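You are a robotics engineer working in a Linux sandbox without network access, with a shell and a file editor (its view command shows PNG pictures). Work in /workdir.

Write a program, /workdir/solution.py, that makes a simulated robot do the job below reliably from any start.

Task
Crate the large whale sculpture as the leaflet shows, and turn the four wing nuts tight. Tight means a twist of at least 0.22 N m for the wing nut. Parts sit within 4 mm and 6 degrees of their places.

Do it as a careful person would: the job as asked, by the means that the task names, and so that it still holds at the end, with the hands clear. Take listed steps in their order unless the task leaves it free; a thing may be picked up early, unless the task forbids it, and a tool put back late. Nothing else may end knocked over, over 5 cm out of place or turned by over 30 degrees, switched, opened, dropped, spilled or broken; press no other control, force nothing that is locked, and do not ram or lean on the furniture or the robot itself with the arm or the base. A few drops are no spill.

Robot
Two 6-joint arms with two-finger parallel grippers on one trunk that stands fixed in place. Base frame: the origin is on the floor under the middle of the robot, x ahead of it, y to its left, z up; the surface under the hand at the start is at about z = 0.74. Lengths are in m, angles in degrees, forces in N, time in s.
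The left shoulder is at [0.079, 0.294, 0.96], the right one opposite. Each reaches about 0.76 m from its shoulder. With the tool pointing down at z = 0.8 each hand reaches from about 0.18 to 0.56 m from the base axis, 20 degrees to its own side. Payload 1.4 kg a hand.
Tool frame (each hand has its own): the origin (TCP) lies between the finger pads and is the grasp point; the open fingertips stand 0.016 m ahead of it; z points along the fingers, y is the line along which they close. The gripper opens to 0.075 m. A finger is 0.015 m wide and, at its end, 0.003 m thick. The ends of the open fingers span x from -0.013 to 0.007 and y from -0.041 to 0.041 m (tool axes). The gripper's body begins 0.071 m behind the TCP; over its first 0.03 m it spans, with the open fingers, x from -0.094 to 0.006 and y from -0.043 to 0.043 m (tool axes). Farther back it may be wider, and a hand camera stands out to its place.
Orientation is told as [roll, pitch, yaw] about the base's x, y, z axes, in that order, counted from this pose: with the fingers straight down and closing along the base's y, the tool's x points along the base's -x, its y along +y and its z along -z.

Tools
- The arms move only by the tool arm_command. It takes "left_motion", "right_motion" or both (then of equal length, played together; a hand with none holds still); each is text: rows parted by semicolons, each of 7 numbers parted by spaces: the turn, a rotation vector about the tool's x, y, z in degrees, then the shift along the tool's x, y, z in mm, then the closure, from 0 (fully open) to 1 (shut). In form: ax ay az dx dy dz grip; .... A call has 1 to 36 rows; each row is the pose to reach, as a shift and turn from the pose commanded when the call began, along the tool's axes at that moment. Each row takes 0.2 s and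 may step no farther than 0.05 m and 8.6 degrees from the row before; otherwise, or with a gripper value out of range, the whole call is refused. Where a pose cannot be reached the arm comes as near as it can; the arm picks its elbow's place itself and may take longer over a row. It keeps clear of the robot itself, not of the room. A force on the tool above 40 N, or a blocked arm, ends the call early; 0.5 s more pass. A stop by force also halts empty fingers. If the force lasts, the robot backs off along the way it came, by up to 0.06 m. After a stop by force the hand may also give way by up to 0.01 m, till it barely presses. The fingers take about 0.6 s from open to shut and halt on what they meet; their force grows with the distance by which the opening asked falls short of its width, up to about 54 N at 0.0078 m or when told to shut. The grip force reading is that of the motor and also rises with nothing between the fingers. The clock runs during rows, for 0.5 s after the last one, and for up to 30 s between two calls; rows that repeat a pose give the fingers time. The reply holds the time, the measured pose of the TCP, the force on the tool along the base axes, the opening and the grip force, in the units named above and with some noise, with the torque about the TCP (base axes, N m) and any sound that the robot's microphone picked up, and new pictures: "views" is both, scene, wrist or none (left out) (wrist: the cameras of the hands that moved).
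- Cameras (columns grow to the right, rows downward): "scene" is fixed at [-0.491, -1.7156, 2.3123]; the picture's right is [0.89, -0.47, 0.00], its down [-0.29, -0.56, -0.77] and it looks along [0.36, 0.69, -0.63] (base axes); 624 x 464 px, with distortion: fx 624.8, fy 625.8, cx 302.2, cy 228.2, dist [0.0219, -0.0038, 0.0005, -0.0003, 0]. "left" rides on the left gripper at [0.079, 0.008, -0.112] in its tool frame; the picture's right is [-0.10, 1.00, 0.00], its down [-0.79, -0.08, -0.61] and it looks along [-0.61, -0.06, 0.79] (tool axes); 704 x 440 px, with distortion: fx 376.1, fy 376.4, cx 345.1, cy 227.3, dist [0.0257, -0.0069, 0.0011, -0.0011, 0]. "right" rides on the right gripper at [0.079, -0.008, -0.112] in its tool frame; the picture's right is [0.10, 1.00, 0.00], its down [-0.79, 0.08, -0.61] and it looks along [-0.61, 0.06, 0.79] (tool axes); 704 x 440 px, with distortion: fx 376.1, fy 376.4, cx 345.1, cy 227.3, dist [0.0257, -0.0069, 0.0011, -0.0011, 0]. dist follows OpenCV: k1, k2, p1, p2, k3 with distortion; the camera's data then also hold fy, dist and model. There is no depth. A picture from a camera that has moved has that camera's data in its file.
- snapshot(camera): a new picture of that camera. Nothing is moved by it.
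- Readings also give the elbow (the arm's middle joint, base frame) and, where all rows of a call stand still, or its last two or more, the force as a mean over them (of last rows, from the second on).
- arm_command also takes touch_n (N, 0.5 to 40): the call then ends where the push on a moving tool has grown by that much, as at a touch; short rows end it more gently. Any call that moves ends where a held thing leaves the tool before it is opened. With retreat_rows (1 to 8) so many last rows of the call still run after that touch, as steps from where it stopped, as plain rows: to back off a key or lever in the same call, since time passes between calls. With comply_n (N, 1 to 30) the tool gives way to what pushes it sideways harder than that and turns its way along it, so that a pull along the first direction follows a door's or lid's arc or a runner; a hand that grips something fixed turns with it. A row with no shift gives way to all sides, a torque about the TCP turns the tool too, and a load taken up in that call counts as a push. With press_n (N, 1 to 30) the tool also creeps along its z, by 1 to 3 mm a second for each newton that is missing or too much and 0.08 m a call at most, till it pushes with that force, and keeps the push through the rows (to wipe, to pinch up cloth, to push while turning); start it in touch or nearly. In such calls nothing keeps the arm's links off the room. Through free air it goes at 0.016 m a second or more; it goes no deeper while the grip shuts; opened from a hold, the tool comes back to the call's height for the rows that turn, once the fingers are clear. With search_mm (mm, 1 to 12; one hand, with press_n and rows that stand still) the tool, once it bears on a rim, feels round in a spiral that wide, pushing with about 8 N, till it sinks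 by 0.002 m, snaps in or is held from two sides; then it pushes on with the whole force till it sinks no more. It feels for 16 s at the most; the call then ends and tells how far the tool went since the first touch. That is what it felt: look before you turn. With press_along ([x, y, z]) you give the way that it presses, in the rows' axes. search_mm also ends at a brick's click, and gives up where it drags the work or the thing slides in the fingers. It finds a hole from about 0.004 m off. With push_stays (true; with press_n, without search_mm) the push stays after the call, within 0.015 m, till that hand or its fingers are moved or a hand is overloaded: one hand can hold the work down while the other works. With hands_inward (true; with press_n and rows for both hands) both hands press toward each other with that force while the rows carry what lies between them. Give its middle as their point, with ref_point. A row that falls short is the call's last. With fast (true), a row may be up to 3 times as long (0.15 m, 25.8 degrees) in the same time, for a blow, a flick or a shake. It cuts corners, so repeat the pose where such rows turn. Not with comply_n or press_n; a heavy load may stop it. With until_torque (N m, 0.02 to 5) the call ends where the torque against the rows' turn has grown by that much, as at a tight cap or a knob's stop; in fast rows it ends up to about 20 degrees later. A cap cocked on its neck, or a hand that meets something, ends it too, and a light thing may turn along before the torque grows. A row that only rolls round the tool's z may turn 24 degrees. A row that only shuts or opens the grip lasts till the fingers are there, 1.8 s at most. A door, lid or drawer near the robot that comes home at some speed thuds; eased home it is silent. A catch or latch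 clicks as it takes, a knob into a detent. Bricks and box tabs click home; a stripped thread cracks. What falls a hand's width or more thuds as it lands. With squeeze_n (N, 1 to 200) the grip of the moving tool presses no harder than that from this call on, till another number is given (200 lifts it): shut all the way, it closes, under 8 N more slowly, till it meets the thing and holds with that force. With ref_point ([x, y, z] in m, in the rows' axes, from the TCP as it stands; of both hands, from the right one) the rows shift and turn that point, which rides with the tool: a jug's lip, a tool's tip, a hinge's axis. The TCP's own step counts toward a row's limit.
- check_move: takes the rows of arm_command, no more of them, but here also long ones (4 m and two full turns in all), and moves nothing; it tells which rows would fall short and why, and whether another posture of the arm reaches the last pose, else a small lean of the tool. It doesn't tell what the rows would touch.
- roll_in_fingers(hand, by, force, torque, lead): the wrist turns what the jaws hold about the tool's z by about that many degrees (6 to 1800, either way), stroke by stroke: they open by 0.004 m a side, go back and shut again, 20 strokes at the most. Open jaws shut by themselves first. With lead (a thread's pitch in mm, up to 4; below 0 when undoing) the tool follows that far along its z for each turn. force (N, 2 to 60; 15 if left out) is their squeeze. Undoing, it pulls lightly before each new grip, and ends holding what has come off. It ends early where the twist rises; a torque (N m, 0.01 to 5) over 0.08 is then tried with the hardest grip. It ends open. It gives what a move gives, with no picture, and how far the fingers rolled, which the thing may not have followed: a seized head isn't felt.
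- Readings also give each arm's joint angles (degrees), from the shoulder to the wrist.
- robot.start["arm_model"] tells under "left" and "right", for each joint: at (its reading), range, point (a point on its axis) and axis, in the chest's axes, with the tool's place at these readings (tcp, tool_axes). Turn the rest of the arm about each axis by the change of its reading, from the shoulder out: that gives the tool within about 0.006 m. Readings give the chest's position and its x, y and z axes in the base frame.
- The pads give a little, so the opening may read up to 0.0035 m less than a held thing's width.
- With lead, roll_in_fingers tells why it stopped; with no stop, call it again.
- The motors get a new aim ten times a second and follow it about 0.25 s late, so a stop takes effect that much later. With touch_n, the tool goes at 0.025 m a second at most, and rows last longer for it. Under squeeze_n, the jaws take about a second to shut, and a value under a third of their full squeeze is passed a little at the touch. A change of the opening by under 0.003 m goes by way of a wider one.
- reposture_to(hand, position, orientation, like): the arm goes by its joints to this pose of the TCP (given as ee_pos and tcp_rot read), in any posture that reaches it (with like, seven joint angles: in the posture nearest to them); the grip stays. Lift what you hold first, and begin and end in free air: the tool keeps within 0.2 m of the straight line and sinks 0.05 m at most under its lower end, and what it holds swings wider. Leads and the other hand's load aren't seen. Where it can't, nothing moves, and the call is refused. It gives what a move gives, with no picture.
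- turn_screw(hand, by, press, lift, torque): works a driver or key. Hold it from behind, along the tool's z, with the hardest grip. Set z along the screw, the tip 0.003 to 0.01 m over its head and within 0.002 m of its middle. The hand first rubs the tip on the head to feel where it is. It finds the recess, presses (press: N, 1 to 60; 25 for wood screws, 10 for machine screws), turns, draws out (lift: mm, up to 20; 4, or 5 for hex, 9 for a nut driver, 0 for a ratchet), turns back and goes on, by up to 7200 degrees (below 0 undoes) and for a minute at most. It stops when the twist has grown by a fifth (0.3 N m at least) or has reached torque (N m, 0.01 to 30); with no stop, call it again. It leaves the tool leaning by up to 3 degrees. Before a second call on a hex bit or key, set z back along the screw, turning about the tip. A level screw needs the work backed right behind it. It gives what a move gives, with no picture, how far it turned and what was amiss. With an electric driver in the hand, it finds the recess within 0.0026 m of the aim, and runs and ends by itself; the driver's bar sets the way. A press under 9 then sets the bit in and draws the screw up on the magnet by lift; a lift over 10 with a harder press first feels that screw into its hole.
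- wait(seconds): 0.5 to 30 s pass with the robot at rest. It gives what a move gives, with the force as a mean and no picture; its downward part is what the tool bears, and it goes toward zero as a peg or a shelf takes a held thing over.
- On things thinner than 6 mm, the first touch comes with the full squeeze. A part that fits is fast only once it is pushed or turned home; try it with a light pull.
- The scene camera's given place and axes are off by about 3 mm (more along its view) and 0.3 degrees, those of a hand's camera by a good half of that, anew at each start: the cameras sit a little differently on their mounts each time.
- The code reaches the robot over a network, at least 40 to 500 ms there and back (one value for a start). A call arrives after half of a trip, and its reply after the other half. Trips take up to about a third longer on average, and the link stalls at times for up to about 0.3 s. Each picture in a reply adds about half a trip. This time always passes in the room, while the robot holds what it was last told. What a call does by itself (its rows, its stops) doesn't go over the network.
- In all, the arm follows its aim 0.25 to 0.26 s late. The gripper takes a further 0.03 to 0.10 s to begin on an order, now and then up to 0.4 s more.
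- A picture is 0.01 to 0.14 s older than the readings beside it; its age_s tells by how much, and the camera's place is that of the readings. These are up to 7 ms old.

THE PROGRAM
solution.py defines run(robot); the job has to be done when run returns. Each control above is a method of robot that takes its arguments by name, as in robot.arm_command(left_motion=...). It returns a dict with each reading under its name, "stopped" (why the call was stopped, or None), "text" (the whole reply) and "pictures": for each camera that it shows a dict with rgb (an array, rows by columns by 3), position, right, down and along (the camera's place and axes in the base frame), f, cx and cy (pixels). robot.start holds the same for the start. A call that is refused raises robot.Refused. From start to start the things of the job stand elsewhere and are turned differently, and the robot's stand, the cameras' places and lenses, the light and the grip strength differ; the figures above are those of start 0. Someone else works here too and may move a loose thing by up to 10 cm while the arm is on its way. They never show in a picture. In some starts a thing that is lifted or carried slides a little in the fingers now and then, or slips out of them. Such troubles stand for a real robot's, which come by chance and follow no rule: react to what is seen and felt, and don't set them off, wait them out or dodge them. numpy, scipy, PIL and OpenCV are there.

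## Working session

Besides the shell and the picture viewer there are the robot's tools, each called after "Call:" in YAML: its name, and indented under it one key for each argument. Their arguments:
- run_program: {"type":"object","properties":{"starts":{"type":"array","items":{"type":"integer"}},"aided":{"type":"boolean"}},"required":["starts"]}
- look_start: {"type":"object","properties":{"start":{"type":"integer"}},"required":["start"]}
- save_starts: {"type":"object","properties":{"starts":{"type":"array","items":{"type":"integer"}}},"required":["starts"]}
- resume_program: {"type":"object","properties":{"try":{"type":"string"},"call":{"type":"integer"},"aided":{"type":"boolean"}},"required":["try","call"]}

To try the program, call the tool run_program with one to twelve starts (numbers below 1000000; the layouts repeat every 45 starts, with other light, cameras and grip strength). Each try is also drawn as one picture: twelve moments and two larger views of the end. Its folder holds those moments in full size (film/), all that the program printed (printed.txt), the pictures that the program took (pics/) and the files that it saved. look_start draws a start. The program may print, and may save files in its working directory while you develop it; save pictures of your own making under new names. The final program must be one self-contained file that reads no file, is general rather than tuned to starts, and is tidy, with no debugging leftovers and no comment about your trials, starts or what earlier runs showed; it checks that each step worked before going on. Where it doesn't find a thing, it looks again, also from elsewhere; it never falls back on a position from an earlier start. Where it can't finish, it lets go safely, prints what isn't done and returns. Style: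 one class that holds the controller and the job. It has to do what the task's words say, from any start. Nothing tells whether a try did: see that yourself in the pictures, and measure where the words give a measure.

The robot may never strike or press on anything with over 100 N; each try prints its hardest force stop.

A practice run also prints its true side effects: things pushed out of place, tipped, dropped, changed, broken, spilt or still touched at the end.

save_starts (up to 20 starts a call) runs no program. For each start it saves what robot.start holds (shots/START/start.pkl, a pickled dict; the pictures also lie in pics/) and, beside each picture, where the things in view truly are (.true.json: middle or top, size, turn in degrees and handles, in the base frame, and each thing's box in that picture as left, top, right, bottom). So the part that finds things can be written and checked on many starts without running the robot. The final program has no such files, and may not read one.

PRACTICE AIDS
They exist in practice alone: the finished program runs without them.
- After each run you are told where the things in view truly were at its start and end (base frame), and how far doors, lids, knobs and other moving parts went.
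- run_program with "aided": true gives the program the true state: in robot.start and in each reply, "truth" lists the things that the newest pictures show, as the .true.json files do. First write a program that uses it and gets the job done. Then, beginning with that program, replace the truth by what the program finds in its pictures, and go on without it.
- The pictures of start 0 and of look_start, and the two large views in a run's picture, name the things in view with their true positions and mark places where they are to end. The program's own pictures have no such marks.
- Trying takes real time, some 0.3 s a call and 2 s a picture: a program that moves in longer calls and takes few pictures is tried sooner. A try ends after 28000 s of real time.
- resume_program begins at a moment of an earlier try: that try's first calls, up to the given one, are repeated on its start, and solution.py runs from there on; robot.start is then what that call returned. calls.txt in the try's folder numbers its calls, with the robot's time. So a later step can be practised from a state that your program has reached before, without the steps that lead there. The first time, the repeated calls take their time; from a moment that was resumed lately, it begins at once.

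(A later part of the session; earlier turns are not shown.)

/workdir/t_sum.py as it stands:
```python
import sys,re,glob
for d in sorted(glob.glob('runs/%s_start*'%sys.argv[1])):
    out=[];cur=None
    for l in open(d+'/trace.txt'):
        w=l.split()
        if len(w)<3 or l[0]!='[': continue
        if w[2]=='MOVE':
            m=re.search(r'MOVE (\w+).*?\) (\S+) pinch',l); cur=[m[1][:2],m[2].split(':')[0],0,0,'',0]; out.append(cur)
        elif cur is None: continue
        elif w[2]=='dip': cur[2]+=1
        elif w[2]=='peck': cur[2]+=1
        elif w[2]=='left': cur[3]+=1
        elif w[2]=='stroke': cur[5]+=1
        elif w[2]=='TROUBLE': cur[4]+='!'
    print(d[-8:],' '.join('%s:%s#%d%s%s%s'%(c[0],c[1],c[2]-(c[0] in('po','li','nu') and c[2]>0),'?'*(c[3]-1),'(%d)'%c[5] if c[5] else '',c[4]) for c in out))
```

```bash
cd /workdir && cat src/i_carry.py
```

```text
    # ------------------------------------------------------------ picking up

    def loosen(self, thing, cov):
        """Widens the filter's doubt about a thing that may have moved."""
        self.P[thing.at:thing.at + 6, thing.at:thing.at + 6] += cov

    @staticmethod
    def slipping(thing, shift_mm, turn_deg):
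        """The covariance of a held thing's sliding between the pads."""
        A = adjoint(inv(thing.T) @ pose(apply(thing.T, thing.pinch)))
        return A @ spread(np.array([1, 0.1, 1]) * shift_mm, np.array([0.1, 1, 0.1]) * turn_deg) @ A.T

    def look(self, arm, thing):
        """Takes a picture and corrects the filter by the base and by what is seated near the thing."""
        view = self.picture(arm)
        self.track(view, self.base)
        marks = [t for t in self.things if t.seat and among(t.part, (self.kit.post, self.kit.lid)) and t is not thing]
        for mark in sorted(marks, key=lambda t: norm(t.T[:3, 3] - self.where(thing)[:3, 3]))[:2]:
            self.track(view, mark)
        return view

    def search(self, views, thing, cov, guesses=(), likely=None):
        """Searches the views widely for a thing, round where it is thought to be and round other guesses; likely is a pose
        that stands unless another is clearly better. The filter follows the outcome; tells whether that is a sure find."""
        shape, others, fits = thing.part.shape, self.scenery(thing), []
        for view in views:
            view.T = self.tool(view.arm) @ view.arm.mount
        masks = [view.free & 1 - self.cover(view, thing) for view in views]

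        def fit_near(T, cov, searches):
            starts = [climb(lambda tries, blur: self.support(views, shape, tries, blur, masks), T, cov * size, blurs)[0]
                      for size, blurs in searches]
            found = [fit_shape(views, shape, T, cov, others, (3, 2, 2), start) for start in [T, *starts]]
            for fit in found:
                step = offset(T, fit.T)
                fit.merit = fit.share * fit.seen / (fit.seen + 10) - 0.005 * step @ np.linalg.solve(cov, step)
            return found

        if likely is not None:
            snug = spread(thing.part.snug[:3], thing.part.snug[3:])
            favourite = max(fit_near(likely, snug, [(1, (2, 1))]), key=lambda fit: fit.merit)
            favourite.merit += 0.1
            fits.append(favourite)
        cov = cov + spread(0.3, 0.1)
        for T in [self.where(thing), *guesses] if not fits or favourite.merit < 0.95 else ():
            fits += [fit for fit in fit_near(T, cov, ((0.2, (4, 2, 1)), (1, (8, 4, 2, 1)), (1, (4, 2, 1))))
                     if gaps_to(others, apply(fit.T, shape.edges[::2, :3]), 0.0, 1 * MM).min() > -2.2 * MM]
        best = max(fits, key=lambda fit: fit.merit, default=Record(share=0.0))
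        self.note(views[0].arm, "search %s" % ["%.2f/%.0f" % (f.share, f.seen) for f in fits[:1] + [best] if f.share], np.zeros(0))
        favoured = likely is not None and best is favourite
        if best.share < (0.52 if favoured else 0.6) or best.seen < 10:
            return False
        self.reset(thing, inv(self.tool(thing.arm)) @ best.T if thing.arm else best.T, snug if favoured else cov, thing.arm)
        return favoured or self.agree([self.track(view, thing, start=self.where(thing)) for view in views])

    @staticmethod
    def agree(fits):
        """Whether some view has found the thing and none that shows it well has failed to."""
        return any(fit.found for fit in fits) and all(fit.share > 0.68 or fit.seen < 25 for fit in fits)

    def check_bench(self, view, but):
        """Marks the loose things that ought to be in the view and are not."""
        for thing in self.things:
            if len(thing.part.grasps) and thing is not but and not thing.seat and not thing.arm:
                if norm(thing.T[:3, 3] - view.T[:3, 3]) < 0.35:
                    fit = self.track(view, thing)
                    thing.lost = not fit.found if fit.found or fit.seen > 40 and fit.share < 0.4 else thing.lost

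    def pick(self, move):
        """Comes to the thing in two looks, grips it and lifts it."""
        arm, thing, part = move.arm, move.thing, move.thing.part
        first = thing.T
        self.make_room(arm, self.readings_for(arm, np.array([shifted(first @ move.reach, EZ * up) for up in (0, move.lift)])))
        near = first @ move.reach @ pose(EZ * -STANDOFF)
        far = self.readings_for(arm, shifted(near @ pose(np.outer((-0.05, -0.025, 0), EZ)), EZ * 0.04))
        for q in far[np.isfinite(strain(far)) & (self.clearance(arm, far, OPEN, self.obstacles()) > 15 * MM)][:1]:
            self.travel(arm, q, OPEN)
            view = self.look(arm, thing)
            self.loosen(thing, self.resting(thing.T, 1, 1))
            fit = self.track(view, thing)
            self.check_bench(view, thing)
            thing.lost = not fit.found and fit.seen > 10
            if any(t.lost and norm(t.T[:3, 3] - first[:3, 3]) < 0.2 for t in self.things):
                raise RuntimeError("something near the " + part.name + " has moved")
        self.travel(arm, self.readings_for(arm, thing.T @ move.reach @ pose(EZ * -STANDOFF)), move.opening)
        view = self.look(arm, thing)
        self.loosen(thing, self.resting(thing.T, 0.3, 0.3))
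        thing.lost = not self.track(view, thing).found
        if thing.lost:
            raise RuntimeError("the " + part.name + " is not where it was")
        goal = thing.T @ move.reach
        self.settle(arm, goal @ pose(EZ * -STANDOFF), 2.5 * MM, tries=1)
        if self.slide(arm, goal, 10 * MM) or self.settle(arm, goal, 0.8 * MM, tries=2) > 5 * MM:
            self.slide(arm, goal @ pose(EZ * -STANDOFF))
            thing.lost = True
            raise RuntimeError("the hand met something on its way to the " + part.name)
        seen = inv(self.tool(arm)) @ thing.T
        self.set_opening(arm, 0.0)
        self.claim(arm, thing, move.grasp)
        self.check_width(arm)
        self.slide(arm, shifted(self.tool(arm), EZ * move.lift), 12 * MM)
        if arm.width > thing.width + 2 * MM:
            self.reset(thing, seen, spread(1.5, 5), arm)
            raise RuntimeError("the " + part.name + " sits askew in the fingers")
        self.check_hold(arm, 1.0, 2.0)

    def claim(self, arm, thing, k):
        """The shut fingers are taken to have squared the thing between them."""
        part, seen = thing.part, inv(self.tool(arm)) @ self.where(thing)
        planned, thing.pinch, thing.width = inv(part.grasps[k]), part.pinches[k], part.widths[k]
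        shift = (apply(seen, thing.pinch) - apply(planned, thing.pinch)) * (1, 0, 1)
        thing.seat, arm.held = None, thing
        self.reset(thing, shifted(planned, shift), spread(0.4, 0.6), arm)
        self.loosen(thing, self.slipping(thing, 0.6, 1.0))

    def hand_over(self, giver, meeting, k):
        """Holds the thing out at the meeting pose, where the other hand takes it by its grasp k."""
        taker, thing = self.other(giver), giver.held
        grasp, width = thing.part.grasps[k], thing.part.widths[k]
        self.park(taker)
        self.travel(giver, self.readings_for(giver, self.tool_for(giver, meeting)))
        self.check_hold(giver, 1.5, 3.0)
        self.travel(taker, self.readings_for(taker, self.where(thing) @ grasp @ pose(EZ * -1.5 * STANDOFF)), width + 1.3 * PLAY)
        for back in (0.7 * STANDOFF, 0):
            self.check_hold(giver, 0.3, 0.5, [giver, taker])
            self.slide(taker, self.where(thing) @ grasp @ pose(EZ * -back), 8 * MM)
        self.settle(taker, self.where(thing) @ grasp, 1 * MM, tries=2)
        self.set_opening(taker, 0.0)
        if not 0.75 * width - 2 * MM < taker.width < width + 2 * MM:
            self.set_opening(taker, width + 2 * PLAY)
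            self.back_off(taker)
            raise RuntimeError("the " + taker.name + " hand did not get hold of the " + thing.part.name)
        giver.held = None
        self.claim(taker, thing, k)
        self.set_opening(giver, giver.width + 1.2 * PLAY)
        self.back_off(giver, 1.5 * STANDOFF)
        self.check_hold(taker, 1.5, 3.0, [giver, taker])

    def check_width(self, arm):
        if arm.width < arm.held.width * 0.75 - 2 * MM:
            thing = self.drop_claim(arm)
            thing.lost = True
            raise RuntimeError("the " + thing.part.name + " is not in the fingers")

    def check_hold(self, arm, shift_mm, turn_deg, cameras=None):
        """Makes sure that the arm still holds its thing, and sees how it now sits in the fingers."""
        thing, views = arm.held, [self.look(camera, arm.held) for camera in cameras or [arm]]
        self.check_width(arm)
        self.loosen(thing, self.slipping(thing, shift_mm, turn_deg))
        return self.agree([self.track(view, thing) for view in views]) or self.search(views, thing, self.slipping(thing, 4, 8))

    def drop_claim(self, arm):
        """The thing that the arm held is taken to stay where it is now."""
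        thing, T = arm.held, self.where(arm.held)
        arm.held = None
        self.reset(thing, T, spread(1.0, 1.0))
        return thing

    # ------------------------------------------------------------ putting down

    @staticmethod
    def tool_for(arm, T):
        """The tool's pose that puts the held thing at T."""
        return T @ inv(arm.held.T)

    def post_helper(self, arm, T, tools):
        """Brings the other hand's camera to where it sees the held thing at T from the side, clear of these tool poses.
        Gives the arms whose cameras then show the thing."""
        helper, shape, beside = self.other(arm), arm.held.part.shape, self.readings_for(arm, tools)
        points = apply(T, shape.middle + (shape.half + 2 * MM) * CUBE)
        points[:, 2] = np.clip(points[:, 2], points[:, 2].min() + 6 * MM, points[:, 2].min() + 30 * MM)
        own = unit(points.mean(0) - apply(tools[-1], arm.mount[:3, 3]))
        goal = None if arm.held.part is self.kit.nut else self.vantage(
            helper, points, (0.2, 0.25, 0.31, 0.38, 0.46),
            lambda sights: 1.5 * (sights @ own) ** 2 + 3 * (sights[:, 2] + 0.55) ** 2, np.vstack([arm.q, beside]))
        if goal is None:
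            self.make_room(arm, beside)
            return [arm]
        if norm(goal - helper.q) > 0:
            self.travel(helper, goal, 0.0)
        return [helper, arm]

    def is_slat(self, part):
        return among(part, (self.kit.long, self.kit.short))

    def true_seat(self, seat):
        """A slat's place is between the grooves of its two posts, as they stand."""
        if not self.is_slat(seat.part):
            return seat.T
        ends = []
        for sign in (-1, 1):
            end = apply(seat.T, EX * sign * seat.part.shape.half[0])
            post = min(self.of_kind(self.kit.post), key=lambda t: norm(t.T[:2, 3] - end[:2]))
            grooves = apply(post.T, np.array([(x, y, z) for x, y in ((11, 0), (0, 11)) for z in (0, 95)]) * MM)
            ends.append(min(grooves, key=lambda p: norm(p - (*end[:2], POST_TOP * MM))))
        along = ends[1] - ends[0]
        return pose((*np.mean(ends, 0)[:2], seat.T[2, 3]), turn(EZ * np.arctan2(along[1], along[0])))

    def bear(self, arm, poses, points, forces):
        """Takes the held thing through poses, one a row, while it bears with forces on these points of each row."""
        tools = self.tool_for(arm, poses)
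        torques = np.cross(points - tools[:, None, :3, 3], forces)
        if self.drive(arm, self.readings_for(arm, tools), push=np.c_[forces.sum(1), torques.sum(1)]):
            raise RuntimeError("the " + arm.name + " arm was stopped with the " + arm.held.part.name)

    def bear_down(self, arm, poses, forces):
        self.bear(arm, poses, apply(poses, arm.held.part.shape.middle)[:, None], np.outer(forces, -EZ)[:, None])

    def misses(self, thing, seat, way):
        """Where the two ends of a held thing's foot are, relative to their places in the mouth of its seat."""
        ends = np.outer((-1, 1), EX) * (seat.part.shape.half[0] if seat.part is not self.kit.nut else 3 * MM)
        return apply(inv(self.in_mouth(self.true_seat(seat), seat, 0, 0)) @ self.where(thing) @ inv(way), ends) - ends

    def lift_out(self, arm, seat, way):
        self.slide(arm, shifted(self.tool(arm), EZ * max(8 * MM - self.misses(arm.held, seat, way)[:, 2].min(), 0)), 6 * MM)

    def dip_rows(self, seat, end, corner):
        """The poses in which a part goes into its seat by this lower corner first, and the points and forces with which it bears."""
        sx, sy = corner
        keys = np.cumsum(DIP[:, 0])
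        rows = np.stack([np.interp(np.arange(keys[-1] + 1), keys, column) for column in DIP[:, 1:].T], 1)
        heights, gaps, short, share = np.maximum(rows[:, :2] * MM, -seat.rise), rows[:, 2:4] * MM, rows[:, 4] * MM, rows[:, 5]
        corners = seat.part.shape.half * [(sx, sy, 0), (-sx, sy, 0)]
        length = norm(corners[0] - corners[1])
        T = (about(2, sx * sy * np.diff(gaps)[:, 0] / length) @ about(1, sx * np.diff(heights)[:, 0] / length)
             @ about(0, -sy * ROLL * share + end.lean * (1 - share)))
        T = shifted(T, corners[0] + np.c_[-sx * short, -sy * gaps[:, 0], heights[:, 0]] - apply(T, corners[0]))
        mouth = self.in_mouth(self.true_seat(seat), seat, 0, 0)
        forces = np.insert(rows[:, 6:], 3, 0, 1).reshape(-1, 2, 3) * (sx, sy, -1) @ mouth[:3, :3].T
        return mouth @ T @ end.way, apply(mouth @ T, corners), forces

    def dip_corners(self, arm, seat, end):
        """The corners by which the arm can bring its part into the seat, the handiest first."""
        corners, costs = [(sx, sy) for sx in (1, -1) for sy in (1, -1) if sy * end.lean <= 0], []
        for corner in corners:
            poses, points, _ = self.dip_rows(seat, end, corner)
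            postures = self.readings_for(arm, self.tool_for(arm, poses[:-3:3]))
            gap = self.clearance(arm, postures, arm.width, self.obstacles(), beside=PARKED).min()
            lever = norm(points[0, 0] - apply(poses[0], arm.held.pinch))
            costs.append(strain(postures, -90).max() + max(6 - gap / MM, 0) / 3 + 5 * lever)
        return [corners[k] for k in np.argsort(costs) if costs[k] < min(costs) + 1.5]

    def dip(self, arm, seat, end, cameras, corners):
        """Feeds a flat part into its seat. The joints stick and slip by more than its play, so it is tipped, set in by one
        corner and pushed against the seat's walls, and only then righted."""
        thing, depth = arm.held, min(0.66 * seat.rise, 6 * MM)
        for attempt in range(8):
            poses, points, forces = self.dip_rows(seat, end, corners[attempt % len(corners)])
            if attempt:
                self.lift_out(arm, seat, end.way)
                self.slide(arm, self.tool_for(arm, shifted(poses[0], EZ * 4 * MM)), 8 * MM)
                self.check_hold(arm, 0.5, 1.0, cameras)
            levers = norm((points - apply(poses, thing.pinch)[:, None]) * (1, 1, 0))
            forces[..., 2] *= np.minimum(1, 0.09 / levers)
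            self.bear(arm, poses, points, forces)
            self.note(arm, "felt", self.misses(thing, seat, end.way))
            self.check_hold(arm, 0.5, 1.0, cameras)
            miss = self.misses(thing, seat, end.way)
            self.note(arm, "dip %s" % (corners[attempt % len(corners)],), miss)
            if (miss[:, 2] < -depth).all() and (np.abs(miss[:, :2]) < 3.5 * MM).all():
                return
        raise RuntimeError("the " + thing.part.name + " does not go into its place")

    def peck(self, arm, seat, way, cameras):
        """Sets a part lightly on its rods, again and again and round about the aim, till it goes on."""
        thing, lead, mouth = arm.held, np.zeros(3), self.in_mouth(seat.T, seat, 0, 0)
        shares = np.array([0, 0, 0.2, 0.4, 0.6, 0.75, 0.9, 1, 1])
        for attempt in range(25):
            miss = self.misses(thing, seat, way)
            self.note(arm, "peck", miss)
            if (miss[:, 2] < -1.8 * MM).all() and (np.abs(miss[:, :2]) < 3.5 * MM).all():
                return
            if not attempt or np.abs(miss[:, :2]).max() > 8 * MM:
                if attempt:
                    self.lift_out(arm, seat, way)
                self.slide(arm, self.tool_for(arm, shifted(mouth @ way, EZ * 5 * MM)), 6 * MM)
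                self.check_hold(arm, 0.15, 0.15, cameras)
                miss, lead = self.misses(thing, seat, way), np.zeros(3)
            aside = turn(EZ * 2.4 * attempt) @ EX * 0.3 * MM * np.sqrt(max(attempt - 2, 0) % 14)
            poses = mouth @ pose(aside + lead + np.outer(4 - 7 * shares, EZ) * MM) @ way
            poses[0] = shifted(self.where(thing), EZ * max(3 * MM - miss[:, 2].min(), 0))
            self.bear_down(arm, poses, np.clip(2.5 * shares - 1.5, 0, 1) * 3)
            if self.misses(thing, seat, way)[:, 2].mean() < -1.5 * MM or attempt % 3 == 2:
                self.check_hold(arm, 0.5, 1.0, cameras)
            lead = np.clip(lead - 0.35 * (self.misses(thing, seat, way).mean(0) - aside) * (1, 1, 0), -3 * MM, 3 * MM)
        raise RuntimeError("the " + thing.part.name + " does not go into its place")

    def note(self, *arguments):
        pass

    def let_go(self, arm, play=0.7 * PLAY):
        """Opens the fingers a little and draws them back."""
        self.set_opening(arm, arm.held.width + play)
        self.drop_claim(arm)
        self.back_off(arm)

    def back_off(self, arm, far=STANDOFF):
        path = self.line(arm, self.tool(arm) @ pose(EZ * -far))
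        self.follow(arm, path, 10 * MM)
        self.arrive(arm, path[-1])

    def put_in(self, arm, seat, end):
        """Carries the held thing to its seat and lets it go there."""
        thing, way, middle = arm.held, end.way, seat.part.shape.middle
        corners = self.dip_corners(arm, seat, end) if self.is_slat(seat.part) or seat.part is self.kit.cradle else None
        above = shifted(self.dip_rows(seat, end, corners[0])[0][0], EZ * 6 * MM) if corners else shifted(seat.T @ way, EZ * (seat.rise + 12 * MM))
        hover, low = self.tool_for(arm, above), self.tool_for(arm, self.in_mouth(seat.T, seat, end.drop - seat.rise, end.lean) @ way)
        cameras = self.post_helper(arm, shifted(seat.T @ way, EZ * seat.rise), np.array([low, low @ pose(EZ * -STANDOFF), hover]))
        self.travel(arm, self.readings_for(arm, hover))
        cameras = [camera for camera in cameras if camera is arm or not self.parked(camera)]
        self.check_hold(arm, 1.5, 3.0, cameras)
        if seat.part is self.kit.whale:
            self.slide(arm, self.tool_for(arm, shifted(seat.T, EZ * 6 * MM)), 6 * MM)
            self.check_hold(arm, 0.3, 0.5, cameras)
        elif corners:
            self.dip(arm, seat, end, cameras, corners)
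        else:
            self.peck(arm, seat, way, cameras)
        top = (apply(self.where(thing), middle) - apply(seat.T, middle))[2]
        heights = np.r_[np.linspace(top, end.drop, 2 + int(abs(top - end.drop) / (5 * MM)))[1:], [end.drop] * 4]
        poses = np.array([self.in_mouth(self.true_seat(seat), seat, height - seat.rise, end.lean) @ way for height in heights])
        self.bear_down(arm, poses, np.r_[np.zeros(len(heights) - 4), 1.5, 3, 3, 0] * (end.drop == 0))
        self.note(arm, "bottom", offset(poses[-1], self.where(thing)).reshape(2, 3) * [[1], [MM / DEG]])
        if seat.part is self.kit.nut:
            way = self.start_thread(arm, seat, way)
        self.let_go(arm)
        self.confirm(thing, seat, way, cameras)

    def confirm(self, thing, seat, way, cameras):
        """Sees where a thing that was let go has come to rest, and counts its seat as filled if that is the place."""
        for other in self.of_kind(self.kit.post) if self.is_slat(thing.part) else ():
            self.loosen(other, spread(0.3, 0.5))
        for other in [None, *self.arms]:
            if other and not self.look_at(other, apply(seat.T, seat.part.shape.middle + seat.part.shape.half * CUBE), (0.25, 0.32, 0.4)):
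                continue
            views = [self.look(camera, thing) for camera in ([other] if other else cameras)]
            place = self.true_seat(seat) @ way
            hung = [shifted(place, EZ * height) for height in np.arange(0, (thing.T - place)[2, 3] - 6 * MM, 15 * MM)]
            thing.lost = not self.search(views, thing, spread(2.0, 3.0), hung or [place], place)
            self.note(cameras[-1], "left", offset(place, thing.T).reshape(2, 3) * [[1], [MM / DEG]])
            if not thing.lost and self.sits(thing, seat):
                self.reset(thing, thing.T, spread(0.3, 0.3))
                thing.seat, seat.thing = seat, thing
                return

    def sits(self, thing, seat):
        """Whether the thing is at the seat's place, in any of its poses that look alike."""
        part, T = thing.part, thing.T
        if part is self.kit.nut:
            return norm(T[:2, 3] - seat.T[:2, 3]) < 2.5 * MM and T[2, 3] < seat.T[2, 3] + 2.5 * MM and T[2, 2] > 0.97
        turned = min(norm(offset(seat.T @ twin, T)[3:]) for twin in part.twins)
        return norm(apply(T, part.shape.middle) - apply(seat.T, part.shape.middle)) < 3.2 * MM and turned < seat.slant

    def put_down(self, arm, spot):
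        """Stands the held thing on the bench."""
        thing = arm.held
        self.travel(arm, self.readings_for(arm, self.tool_for(arm, shifted(spot, EZ * 18 * MM))))
        self.check_hold(arm, 1.5, 3.0)
        self.bear_down(arm, shifted(spot, np.outer((14, 9, 5, 2, 0, 0, 0, 0, 0), EZ) * MM), (0, 0, 0, 0, 0.5, 1.5, 2, 2, 0.5))
        self.note(arm, "down", offset(spot, self.where(thing)).reshape(2, 3) * [[1], [MM / DEG]])
        self.let_go(arm, 2 * PLAY)
        self.reset(thing, pose((*thing.T[:2, 3], spot[2, 3]), spot[:3, :3]), self.resting(spot, 2, 2))
        thing.lost = not self.track(self.look(arm, thing), thing).found

    def carry(self, move):
        arm = move.arm
        self.pick(move)
        if move.meeting is not None:
            self.hand_over(arm, move.meeting, move.second)
            arm = self.other(arm)
        if move.seat:
            self.put_in(arm, move.seat, move.end)
        else:
            self.put_down(arm, move.spot)
```

```bash
cd /workdir && cat src/j_nuts.py src/k_run.py; cat build.py harness.py ed.py tr.sh
```

```text
    # ------------------------------------------------------------ the wing nuts

    def start_thread(self, arm, seat, way):
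        """Gives the held nut a first turn on its rod, as far as the hand can go; gives its new pose relative to the seat."""
        ways = about(2, np.arange(0, 91, 6) * -DEG) @ way
        postures = self.readings_for(arm, self.tool_for(arm, seat.T @ ways))
        usable = np.isfinite(strain(postures)) & (self.clearance(arm, postures, 0.05, self.obstacles()) > 1.5 * MM)
        count = max(np.cumprod(usable).sum(), 1)
        self.bear_down(arm, seat.T @ ways[np.r_[:count, count - 1]], np.r_[np.full(count, 3.0), 0])
        return ways[count - 1]

    def plan_stroke(self, nut):
        """The arm that can turn the nut farthest in one grip, and its tool's poses over the nut's foot, clockwise."""
        yaws, best = about(2, np.arange(240, -241, -5) * DEG), (-np.inf, None, None)
        for arm in self.arms:
            for tilt in range(-10, 61, 5):
                R = tool_turn(0, tilt)
                lowest = apply(pose(R=R), np.array([(6.5, 0, 16), (-5, 0, 16)]) * MM)[:, 2].min()
                tools = yaws @ pose(-(R @ (-1.5, 0, 10)) * (MM, MM, 0) + EZ * (3 * MM - lowest), R)
                postures = np.array([self.readings_for(arm, shifted(tools, (*nut.seat.T[:2, 3], z * MM))) for z in NUT_TRAVEL])
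                costs = strain(postures, 3).max(0)
                usable = np.isfinite(costs)
                if usable.any():
                    usable[usable] = self.clearance(arm, postures[1, usable], AROUND_NUT, self.obstacles(nut), beside=PARKED) > 2 * MM
                for first in np.flatnonzero(usable):
                    last = first + np.cumprod(usable[first:first + 34]).sum()
                    worth = 5 * (last - first) - 0.1 * abs(tilt) - 8 * costs[first:last].max()
                    best = max(best, (worth, arm, tools[first:last]), key=lambda option: option[0])
        if best[1] is None or len(best[2]) < 12:
            raise RuntimeError("no hand can turn one of the nuts")
        return best[1:]

    def see_nut(self, arm, nut):
        """Finds the turn and the height of a nut on its rod; tells whether it is there."""
        view = self.look(arm, nut)
        view.T = self.tool(arm) @ arm.mount
        heights = np.arange(NUT_TRAVEL[1] - 1, NUT_TRAVEL[0] + 3)
        tries = np.array([flat(*nut.seat.T[:2, 3] / MM, z, yaw) for z in heights for yaw in range(0, 180, 5)])
        scores = self.support([view], nut.part.shape, tries, 2)
        self.reset(nut, tries[scores.argmax()], spread(np.array([0.4, 0.4, 1.5]), np.array([1.0, 1.0, 6])))
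        return self.track(view, nut).found

    def twist(self, arm, nut):
        """The torque with which the hand turns the nut clockwise, as the motors tell it."""
        return arm.torque[2] + np.cross(self.tool(arm)[:3, 3] - nut.seat.T[:3, 3], arm.force)[2]

    def screw_down(self, seat):
        """Turns a nut down its rod, stroke by stroke, and tight."""
        nut = seat.thing
        arm, tools = self.plan_stroke(nut)
        height, idle, snug, end = float(np.clip(nut.T[2, 3] / MM, *NUT_TRAVEL[::-1])), [0.07], False, len(tools) - 1

        def stroke():
            return shifted(tools, (*seat.T[:2, 3], height * MM))

        def place():
            return int(norm(offset(self.tool(arm), stroke())[:, 3:]).argmin())

        def sweep(last, pace, **options):
            places = np.linspace(place(), last, 2 + abs(last - place()) * 5 // pace)
            postures = self.readings_for(arm, stroke())
            rows = np.stack([np.interp(places, np.arange(end + 1), joint) for joint in postures.T], 1)
            return self.drive(arm, rows, wait=True, **options)

        self.make_room(arm, self.readings_for(arm, stroke()))
        nears = self.readings_for(arm, stroke() @ pose(EZ * -STANDOFF))
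        start = (strain(nears, -30) + np.linspace(0, 1, len(nears))).argmin()
        self.travel(arm, nears[start], AROUND_NUT)
        self.see_nut(arm, nut)
        self.slide(arm, stroke()[start], 10 * MM)
        try:
            for count in range(3200 // (5 * end) + 4):
                if sweep(0, 18, grip=1 - AROUND_NUT / OPEN, fast=True):
                    raise RuntimeError("the hand was stopped beside a nut")
                if count % 4 == 3 and self.see_nut(arm, nut):
                    height = max((height + nut.T[2, 3] / MM) / 2, NUT_TRAVEL[1])
                stopped = sweep(0 if snug else end, 8, grip=1.0, push=np.r_[-2 * EZ * (height > 104), 0, 0, 0], until_torque=0.25)
                self.note(arm, "stroke %.1f %.2f %s" % (height, self.twist(arm, nut), bool(stopped)), offset(stroke()[place()], self.tool(arm)).reshape(2, 3) * [[1], [MM / DEG]])
                if arm.width < 8 * MM:
                    break
                if snug or stopped or self.twist(arm, nut) > np.median(idle) + 0.17:
                    snug = height < NUT_TRAVEL[1] + 2
                    if self.tighten(arm, nut, stroke()[place() + 1:], TIGHT + max(np.median(idle), 0.05)):
                        seat.done = True
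                        break
                else:
                    idle.append(self.twist(arm, nut))
                height = max(height - PITCH * end * 5 / 360, NUT_TRAVEL[1])
        finally:
            self.set_opening(arm, AROUND_NUT)
            self.back_off(arm)
        seen = self.see_nut(arm, nut)
        self.note(arm, "tight", nut.T[None, :3, 3])
        if not seen and not seat.done:
            seat.thing, nut.seat, nut.lost = None, None, True
            raise RuntimeError("a nut has come off its rod")
        seat.done = seat.done and not (seen and nut.T[2, 3] > (NUT_TRAVEL[1] + 2.5) * MM)
        if not seat.done:
            raise RuntimeError("a nut is not yet down and tight")

    def tighten(self, arm, nut, tools, wanted):
        """Turns the gripped nut on through these tool poses till the twist stays above what is wanted."""
        for T in [None, *tools]:
            if T is not None:
                self.drive(arm, [self.readings_for(arm, T)], hold=1, push=0.0)
                self.note(arm, "twist %.2f of %.2f" % (self.twist(arm, nut), wanted), offset(T, self.tool(arm)).reshape(2, 3) * [[1], [MM / DEG]])
            if self.twist(arm, nut) > wanted and arm.width > 8 * MM:
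                self.call("wait", seconds=0.5)
                if self.twist(arm, nut) > wanted - 0.05:
                    return True
        return False

    # ------------------------------------------------------------ the job

    def refind(self, thing):
        """Searches for a thing that is not where it was thought to be: near that place first, then everywhere."""
        points, part = grid(self.bench, 15 * MM, (TABLE + 2) * MM), thing.part
        was, views = thing.T[:3, 3].copy(), []
        self.reset(thing, pose(-EZ), spread(1, 1))
        wishes = np.exp(-(norm(points[:, :2] - was[:2]) / 0.11) ** 2)
        for reach in (0.14, 0.2, 0.3, 1.0, 1.0):
            views += [self.scan(points, wishes) for _ in range(2 if reach < 1 else 3)]
            for _ in range(0 if reach < 0.2 else 2):
                self.inspect(views, [part], was, reach)
            area = np.clip(was[:2] + [[-reach], [reach]], *self.bench + [[-0.015], [0.015]])
            places = [(area, TABLE * MM), (np.array([(-0.075, -0.13), (0.075, 0.13)]), 0.0)]
            found = [fit for rests in (part.rests[:1], part.rests[1:]) if rests
                     for area, level in places for fit in self.detect(views, part, rests, area, level=level)]
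            if found:
                T = max(found, key=lambda fit: fit.merit).T
                self.reset(thing, T, self.resting(T, 3, 2))
                thing.lost = False
                return
            wishes = wishes + 0.3 * (norm(points[:, :2] - was[:2]) < 1.5 * reach)

    def free_hands(self):
        """Stands whatever a hand still holds on the bench."""
        for arm in self.arms:
            if arm.held:
                self.check_hold(arm, 1.5, 3.0)
                self.slide(arm, shifted(self.tool(arm), EZ * self.lift_of(arm.held)), 8 * MM)
                self.put_down(arm, self.spot_for(arm))

    def advance(self, seats):
        """One move toward finishing these seats."""
        part = seats[0].part
        self.free_hands()
        for thing in [t for t in self.things if t.lost and (t.T[2, 3] > -0.5 or t.part is part)]:
            self.refind(thing)
            if thing.lost and thing.part is part:
                raise LookupError("a " + part.name + " cannot be found")
        loose_nuts = [seat for seat in seats if seat.thing and seat.part is self.kit.nut]
        if loose_nuts:
            return self.screw_down(loose_nuts[0])
        later = [seat for name in ("lid", "wing nuts") for seat in self.steps[name] if not seat.done and seat.part is not part]
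        move = None if seats[0].foreseen else self.plan_ahead(seats, later)
        for seat in seats if move is None else ():
            seat.foreseen = True
        move = move or self.plan([seat for seat in seats if seat.part is part])
        if not np.isfinite(move.cost):
            raise LookupError("no hand can bring a " + part.name + " to its place")
        self.carry(move)
        if move.seat and move.seat.thing:
            move.seat.done = part is not self.kit.nut

    def do_step(self, name):
        seats, troubles = self.steps[name], 0
        for _ in range(4 * len(seats) + 8):
            left = [seat for seat in seats if not seat.done]
            if not left:
                return
            try:
                self.advance(left)
            except (RuntimeError, self.robot.Refused) as trouble:
                print(f"{name}: {trouble}")
                troubles += 1
                if troubles > 7:
                    break
        raise RuntimeError(f"the {name} could not be put right")

    def do_job(self):
        try:
            self.survey()
            for name in self.steps:
                self.do_step(name)
        except (RuntimeError, LookupError, self.robot.Refused) as trouble:
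            print("Giving up:", trouble)
        self.stand_clear()
        left = [name for name, seats in self.steps.items() if not all(seat.done for seat in seats)]
        print("Not done: " + ", ".join(left) if left else "The whale is crated and the four wing nuts are tight.")

    def stand_clear(self):
        """Puts down what the hands hold and folds the arms away."""
        for action in (self.free_hands, lambda: self.park(self.left), lambda: self.park(self.right)):
            try:
                action()
            except (RuntimeError, self.robot.Refused) as trouble:
                print("Standing clear:", trouble)


def run(robot):
    Crater(robot).do_job()
import sys,glob
src=''.join(open(f).read() for f in sorted(glob.glob('/workdir/src/*.py')))
mode=sys.argv[1]
if mode=='dev':
    h=open('/workdir/harness.py').read(); h=h[h.index('cv2.setNumThreads'):]
    src=src[:src.index('def run(robot):')]+'import pickle,time,io,traceback\n'+h+'\ndef run(robot):\n    J=Dev(robot); guarded(J,J.do_job)\n'
elif mode=='resume':
    src='''import sys
sys.path.insert(0,'/workdir')
from harness import *
def run(robot):
    J=Dev(robot,resume='/workdir/runs/%s')
    def job():
        %s
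    guarded(J,job)
'''%(sys.argv[2],sys.argv[3] if len(sys.argv)>3 else 'J.survey=lambda:None; J.do_job()')
open('/workdir/solution.py','w').write(src)
import glob,pickle,sys,time,json,os,io,traceback
os.environ.setdefault('OMP_NUM_THREADS','1');os.environ.setdefault('OPENBLAS_NUM_THREADS','1')
_src=''.join(open(_f).read() for _f in sorted(glob.glob('/workdir/src/*.py')))
import linecache; linecache.cache['all.py']=(len(_src),None,_src.splitlines(True),'all.py')
exec(compile(_src,'all.py','exec'))
cv2.setNumThreads(1)
np.set_printoptions(precision=2,suppress=True,linewidth=200)
U6=np.repeat([MM,DEG],3)
def parts_of(kit):
    d={p.name:p for p in vars(kit).values() if isinstance(p,Record)}
    for n,(a,b) in kit.racks.items(): d[n+' rack']=a; d[n+' rack empty']=b
    return d
def dumps(obj,kit):
    ids={id(p):n for n,p in parts_of(kit).items()}
    f=io.BytesIO(); P=pickle.Pickler(f); P.persistent_id=lambda o:ids.get(id(o)) if isinstance(o,Record) else None; P.dump(obj); return f.getvalue()
def loads(b,kit):
    P=pickle.Unpickler(io.BytesIO(b)); d=parts_of(kit); P.persistent_load=lambda n:d[n]; return P.load()
def fmt(T): return '(%.1f %.1f %.1f|%s)'%(*(T[:3,3]/MM),' '.join('%.1f'%a for a in Rotation.from_matrix(T[:3,:3]).as_euler('xyz',degrees=True)))
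def tilt(T): return np.degrees(np.arccos(-T[2,2]))
def describe(p):
    G=p.thing.part.grasps[p.grasp]; sk=norm(offset(G,p.reach)[3:])/DEG
    s='%s%.0f'%(p.arm.name[0],tilt(p.thing.T@p.reach))+('s%.0f'%sk if sk>1 else '')+('R' if p.thing.part.rough[p.grasp] else '')
    if p.meeting is not None: s+='><%.0f,%.0f'%(tilt(p.meeting@G),tilt(p.meeting@p.thing.part.grasps[p.second])); G=p.thing.part.grasps[p.second]
    if p.seat: s+='/%.0f'%tilt(p.seat.T@p.end.way@G)+('v%.0f'%(p.end.drop/MM) if p.end.drop else '')+('L' if p.end.lean else '')
    else: s+='*'
    return s+':%.1f'%p.cost
SKIP=('robot','kit','room','stand','log','shots','last_view','out','t0')
class Dev(Crater):
    def __init__(self,robot,resume=None):
        self.log=[];self.shots=[];self.last_view=None;self.n=0;self.clock=0;self.out=open('trace.txt','a');self.t0=time.time()
        if resume is None: Crater.__init__(self,robot); return
        self.robot,self.kit,self.room,self.stand=robot,make_kit(),room_shape(),stand_shape()
        vars(self).update(loads(open(resume,'rb').read(),self.kit))
        for arm in self.arms: arm.lookouts=lookouts(arm.side); arm.balls=hand_balls(arm.side)
        new=make_steps(self.kit); self.ghosts=[]
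        for name,seats in self.steps.items():
            for a,b in zip(seats,new[name]): vars(a).update(vars(b),thing=a.thing,done=getattr(a,'done',bool(a.thing)))
        print('resumed',resume,self.clock,robot.start['clock'])
    def say(self,*a,show=False):
        s='[%d %.0f] '%(self.n,self.clock)+' '.join(str(x) for x in a); self.out.write(s+'\n'); self.out.flush()
        if show: print(s)
    def flush_view(self):
        v=self.last_view
        if v is not None:
            self.shots.append(dict(n=v.n,arm=v.arm.name,T=self.tool(v.arm)@v.arm.mount,mount=v.arm.mount,q=v.q,width=v.arm.width,prior=v.prior,T0=v.T0,tag=getattr(v,'tag',''),
                things=[(t.part,self.where(t)) for t in self.things],free=np.packbits(v.free)[::1].tobytes() if False else cv2.imencode('.png',v.free)[1]))
            self.last_view=None
    def call(self,control,**a):
        self.flush_view()
        r=Crater.call(self,control,**a); self.n+=1; self.clock=r['clock']
        self.log.append((self.n,control,a,{k:v for k,v in r.items() if k!='pictures'},[self.tool(x) for x in self.arms],[x.aim for x in self.arms]))
        if r.get('stopped'): self.say('STOPPED',control,r['stopped'])
        if 'out of reach' in r['text']: self.say('SHORT',[l for l in r['text'].split('\n') if 'out of reach' in l])
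        if 'sound' in r['text'].lower(): self.say('SOUND',[l for l in r['text'].split('\n') if 'sound' in l.lower()])
        return r
    def picture(self,arm):
        v=Crater.picture(self,arm); v.n=self.n; v.prior=[self.where(t) for t in self.things]; v.T0=v.T; v.q=arm.q; self.last_view=v; return v
    def track(self,view,thing,*a,**k):
        T0=inv(self.tool(view.arm))@self.where(thing); f=Crater.track(self,view,thing,*a,**k)
        if f.seen: self.say('  track',view.arm.name,thing.part.name,'ok' if f.found else 'NO','share %.2f seen %.0f sur %.0f'%(f.share,f.seen,getattr(f,'surprise',0)),offset(T0,inv(self.tool(view.arm))@self.where(thing))/U6)
        return f
    def detect(self,views,part,*a,**k):
        t=time.process_time(); F=Crater.detect(self,views,part,*a,**k)
        self.say('detect',part.name,'%.1fs'%(time.process_time()-t),*['\n      %s share %.2f merit %.0f lead %.0f'%(fmt(f.T),f.share,f.merit,f.lead) for f in F]); return F
    def note(self,arm,tag,miss):
        self.say(tag,*(miss/MM).round(1),'F',arm.force.round(0),'w %.1f'%(arm.width/MM))
    def settle(self,arm,goal,within,*a,**k):
        n=self.n; m=Crater.settle(self,arm,goal,within,*a,**k); self.say('settle %.2f in %d'%(m/MM,self.n-n)); return m
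    def carry(self,m):
        self.say('MOVE',m.thing.part.name,fmt(m.thing.T),describe(m),'pinch',m.thing.part.pinches[m.grasp]/MM,'to',fmt(m.seat.T if m.seat else m.spot))
        Crater.carry(self,m)
    def advance(self,seats):
        try: Crater.advance(self,seats)
        except Exception as e: self.say('TROUBLE',repr(e),traceback.extract_tb(e.__traceback__)[-2].name); raise
        finally: self.checkpoint(seats[0].part.name[:4])
    def survey(self):
        Crater.survey(self); self.checkpoint('survey')
    def search(self,views,thing,*a,**k):
        T0=self.where(thing); r=Crater.search(self,views,thing,*a,**k); self.say('  search',thing.part.name,r,offset(T0,self.where(thing))/U6); return r
    def plan_stroke(self,nut):
        arm,tools=Crater.plan_stroke(self,nut); self.say('STROKE',arm.name,fmt(nut.T),5*len(tools)-5,'tilt %.0f'%np.degrees(np.arccos(-tools[0][2,2]))); return arm,tools
    def claim(self,arm,thing,k):
        Crater.claim(self,arm,thing,k); self.say('grip w %.1f'%(arm.width/MM))
    def checkpoint(self,name):
        self.flush_view()
        open('ck_%s_%d.pkl'%(name,self.n),'wb').write(dumps({k:v for k,v in vars(self).items() if k not in SKIP},self.kit)); self.save()
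    def save(self):
        self.flush_view()
        open('log.pkl','wb').write(dumps((self.log,self.shots),self.kit))
def guarded(J,f):
    try: f()
    except Exception as e:
        J.say(traceback.format_exc()); print(traceback.format_exc()[-300:])
    J.checkpoint('end'); J.say('end cpu %.0f wall %.0f'%(time.process_time(),time.time()-J.t0),show=True)
def sub(f,a,b):
    f=f if '/' in f or f.endswith('.py') else __import__('glob').glob('/workdir/src/%s*'%f)[0]
    s=open(f).read(); assert s.count(a)==1,(f,a[:80],s.count(a)); open(f,'w').write(s.replace(a,b))
def cut(f,start,end,new):
    f=f if '/' in f or f.endswith('.py') else __import__('glob').glob('/workdir/src/%s*'%f)[0]
    s=open(f).read(); assert s.count(start)==1,(start,s.count(start)); i=s.index(start); j=s.index(end,i+len(start)) if end else len(s); open(f,'w').write(s[:i]+new+s[j:])
#!/bin/bash
grep -v "track\|detect\|share\|settle" runs/$1/trace.txt | cut -c1-${2:-150} | awk '{ if ($3=="peck") {p++; last=$0} else if ($3=="stroke") {s++; last=$0} else { if(p) print "   pecks:",p,last; if(s) print "   strokes:",s,last; p=0; s=0; print } }'
```

```bash
cd /workdir && python t_sum.py 034 2>&1 | cut -c1-900; for d in runs/034_*; do echo "== $d"; grep -v "^\[" $d/printed.txt | cut -c1-220 | tail -12; done
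```

```text
_start45 cr:l0/0#2 cr:r6/6#2 wh:l6s12/6#0 po:r42/42#1 po:r18/18#1 po:l0/0#0! po:l0/0#1!
_start46 cr:r0/0#1 cr:r18/18#1 wh:r36/36#0 po:l42/42#1 po:r12/12#1 po:r18/18#1 po:r6/6#2 lo:r6/6#2 lo:r12/12#0! lo:r12/12#0! lo:r12/12#0! lo:r12/12#0! lo:r12/12#0! lo:r12/12#0! lo:r12/12#0! lo:r12/12#0!
_start47 cr:r30/30#1 po:r42*#0 cr:r48s12R*#0 cr:r12/12#1 wh:l41/42#0 nu:r30R*#0 po:l48/48#1 po:r18/18#1 po:r18/18#1 po:r48s12/48#1 lo:r24/24#1 lo:r1/0#2 sh:l25/24#1 sh:r54/54v56#2? lo:r30/30#5 lo:r6/6#6 sh:l18/18#2 sh:l18><77,44/42#0! sh:r6/6#1 li:r54/54#1 nu:r18/18#1(13) nu:r30/30#1(17) nu:r0/0#1(12) nu:r0/0#1(13)
_start48 cr:r18/18#1 cr:r18/18#1 wh:r36/36#0 po:r12/12#1 po:r24/24#1 po:r30/30#1 po:r42/42#1 lo:r0/0#1 lo:r0/0#1 sh:l24/24#1 sh:l12><92,50/30#0! sh:r24/24#1 lo:r12/12#8! lo:r0/0#1 lo:r18/18#4 sh:l18/18#1 sh:l18><74,47/42#1 li:r6/6#1 nu:r6/6#1(13) nu:r18/18#1(13)! nu:r0/0#4(13) nu:l6/6#1(13)
_start49 cr:r12/12#2 cr:r54s12/54#1 wh:l37*#0 wh:l42/42#0 po:r30/30#1 po:r18/18#1 po:r48/48#1 po:l78*#0 po:l42/42#1 lo:l24/24#1 lo:r54/54v78L#2??!
_start50 cr:r6/6#1 cr:r12/12#1 wh:l30/30#0 po:r18/18#1 po:r42/42#1 po:r18/18#1 po:l42/42#1 lo:r12/12#3 lo:r0/0#1 sh:l1/0v38#1 sh:l36><59,56/30#2 lo:r18/18#1 lo:l12/12#1 sh:l0/0#2 sh:l36><59,44/42#1 li:r6/6#1 nu:r12/12#1(13) nu:r0s15/0#2(13) nu:r0s30/0#0! nu:r0s30/0#0! nu:r0s30/0#0! nu:r0s30/0#0! nu:r0s30/0#0! nu:r0/0#24!!!
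_start52 cr:l30/30#1 cr:l50s15/48#1 wh:l36/36#0 po:l42/42#1 po:r30/30#1 po:r36/36#1 po:r24/24#1 lo:l42/42v19#1 lo:l12/12#1 sh:l24/24#1 sh:l48/48v38#1 lo:l42/42#1 lo:l12/12#1 sh:l6/6#1 sh:l48/48#1 li:r12/12#1 nu:l18/18#2??!
_start54 cr:l6/6#1 cr:l42/42#2 wh:l17/17#0? po:l42/42#1 po:r48/48#1 po:r42/42#1 po:r6/6#1 lo:r12/12#0! lo:r12/12#0! lo:r12/12#0! lo:r12/12#0! lo:r12/12#0! lo:r12/12#0! lo:r12/12#0! lo:r12/12#0!
_start56 cr:r19s15/12#1 cr:r54s24/54#2 wh:l36*#0 wh:l36/36#0 po:r48/48#1 po:r24/24#1 po:r18/18#1 po:r12/12#1 lo:r18/18v19#1 lo:r6/6#1 sh:l30/30#1 sh:l12><83,56/30#1 lo:r24/24#1 lo:l30/30#1 sh:l18/18#1 sh:l18><77,44/42#1 li:r6/6#1 nu:r12/12#1(12) nu:r0/0#6(12) nu:r18/18#1(13) nu:l24s15/24#1(18)
_start59 cr:r12/12#1 cr:r6/6#1 wh:l17/17#0 po:r36/36#1 po:r12/12#1 po:r42/42#1 po:r0/0#1 lo:r12/12#1 lo:l12/12#2 sh:l24/24#2 sh:l54/54v56#1? lo:l36/36v16#1 lo:l6/6#1 sh:l6/6#1 sh:l54/54v16#1 li:r0/0#2 nu:r0/0#1(13) nu:r0/0#5(13) nu:r24s30/24#0!!
_start60 cr:r0/0#2 cr:r24/24#1 wh:l36*#0 wh:r36/36#0 po:r18/18#1 po:r36/36#1 po:r6/6#1 po:r30/30#1 lo:r0/0#8! lo:r0/0#2 lo:r0/0#1 sh:l18/18v56#1 sh:l12><83,56/30#2 lo:r6/6#1 lo:r12/12#8 sh:l18/18#1 sh:l24><71,44/42#1 li:r0/0#1 nu:r0/0#1(12) nu:r0/0#2(13) nu:r0/0#2(13)!
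_start66 cr:r12/12#2 cr:l15s15/0#1 wh:l23/23#0 po:l42/42#1 po:r36/36#0! po:r12/12#1 po:r42/42#1 po:r48/42#1 lo:l18/18#1 lo:l12/12#1 sh:l24/24#1 sh:l42/42v19#2 lo:l30/30#1? lo:l6/6#3 sh:l6/6#1 sh:l42/42#1 li:r7/6#1 nu:l6/6#2(13) nu:r0s15/0#2(13) nu:r12/12#1(13) nu:r6/6#0! nu:r6/6#0! nu:r6/6#0! nu:r6/6#0! nu:r6/6#0! nu:r6/6#0! nu:r6/6#0! nu:r6/6#0!
== runs/034_start45
posts: something near the post has moved
Giving up: no hand can bring a post to its place
Not done: posts, lower slats, upper slats, lid, wing nuts
== runs/034_start46
lower slats: the left arm was stopped on its way: it fell short
lower slats: the right arm was stopped on its way: it fell short
lower slats: the right arm was stopped on its way: it fell short
lower slats: the right arm was stopped on its way: it fell short
lower slats: the right arm was stopped on its way: it fell short
lower slats: the right arm was stopped on its way: it fell short
lower slats: the right arm was stopped on its way: it fell short
lower slats: the right arm was stopped on its way: it fell short
Giving up: the lower slats could not be put right
Standing clear: there is no clear way for the left arm
Not done: lower slats, upper slats, lid, wing nuts
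== runs/034_start47
upper slats: there is no clear way for the left arm
The whale is crated and the four wing nuts are tight.
== runs/034_start48
lower slats: there is no clear way for the left arm
upper slats: the long slat does not go into its place
wing nuts: a nut is not yet down and tight
The whale is crated and the four wing nuts are tight.
== runs/034_start49
Giving up: a long slat cannot be found
Not done: lower slats, upper slats, lid, wing nuts
== runs/034_start50
wing nuts: the hand met something on its way to the nut
wing nuts: the hand met something on its way to the nut
wing nuts: the hand met something on its way to the nut
wing nuts: the right arm was stopped on its way: stopped in row 18 (right hand): the arm was blocked (arm near the robot's body); the commanded pose is now the measured one
wing nuts: the hand met something on its way to the nut
wing nuts: the nut does not go into its place
wing nuts: there is no room to put the nut down
wing nuts: there is no room to put the nut down
Giving up: the wing nuts could not be put right
Standing clear: there is no room to put the nut down
Not done: wing nuts
== runs/034_start52
Giving up: a nut cannot be found
Not done: wing nuts
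== runs/034_start54
lower slats: there is no clear way for the right arm
lower slats: there is no clear way for the right arm
lower slats: there is no clear way for the right arm
lower slats: there is no clear way for the right arm
lower slats: there is no clear way for the right arm
lower slats: there is no clear way for the right arm
lower slats: there is no clear way for the right arm
lower slats: there is no clear way for the right arm
Giving up: the lower slats could not be put right
Not done: lower slats, upper slats, lid, wing nuts
== runs/034_start56
The whale is crated and the four wing nuts are tight.
== runs/034_start59
wing nuts: the nut is not in the fingers
Giving up: a nut cannot be found
Not done: wing nuts
== runs/034_start60
lower slats: the long slat does not go into its place
Giving up: no hand can bring a nut to its place
Not done: wing nuts
== runs/034_start66
posts: something near the post has moved
wing nuts: the nut is not where it was
wing nuts: the nut is not where it was
wing nuts: the nut is not where it was
wing nuts: the nut is not where it was
wing nuts: the nut is not where it was
wing nuts: the nut is not where it was
wing nuts: the nut is not where it was
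wing nuts: the nut is not where it was
Giving up: the wing nuts could not be put right
Not done: wing nuts
```

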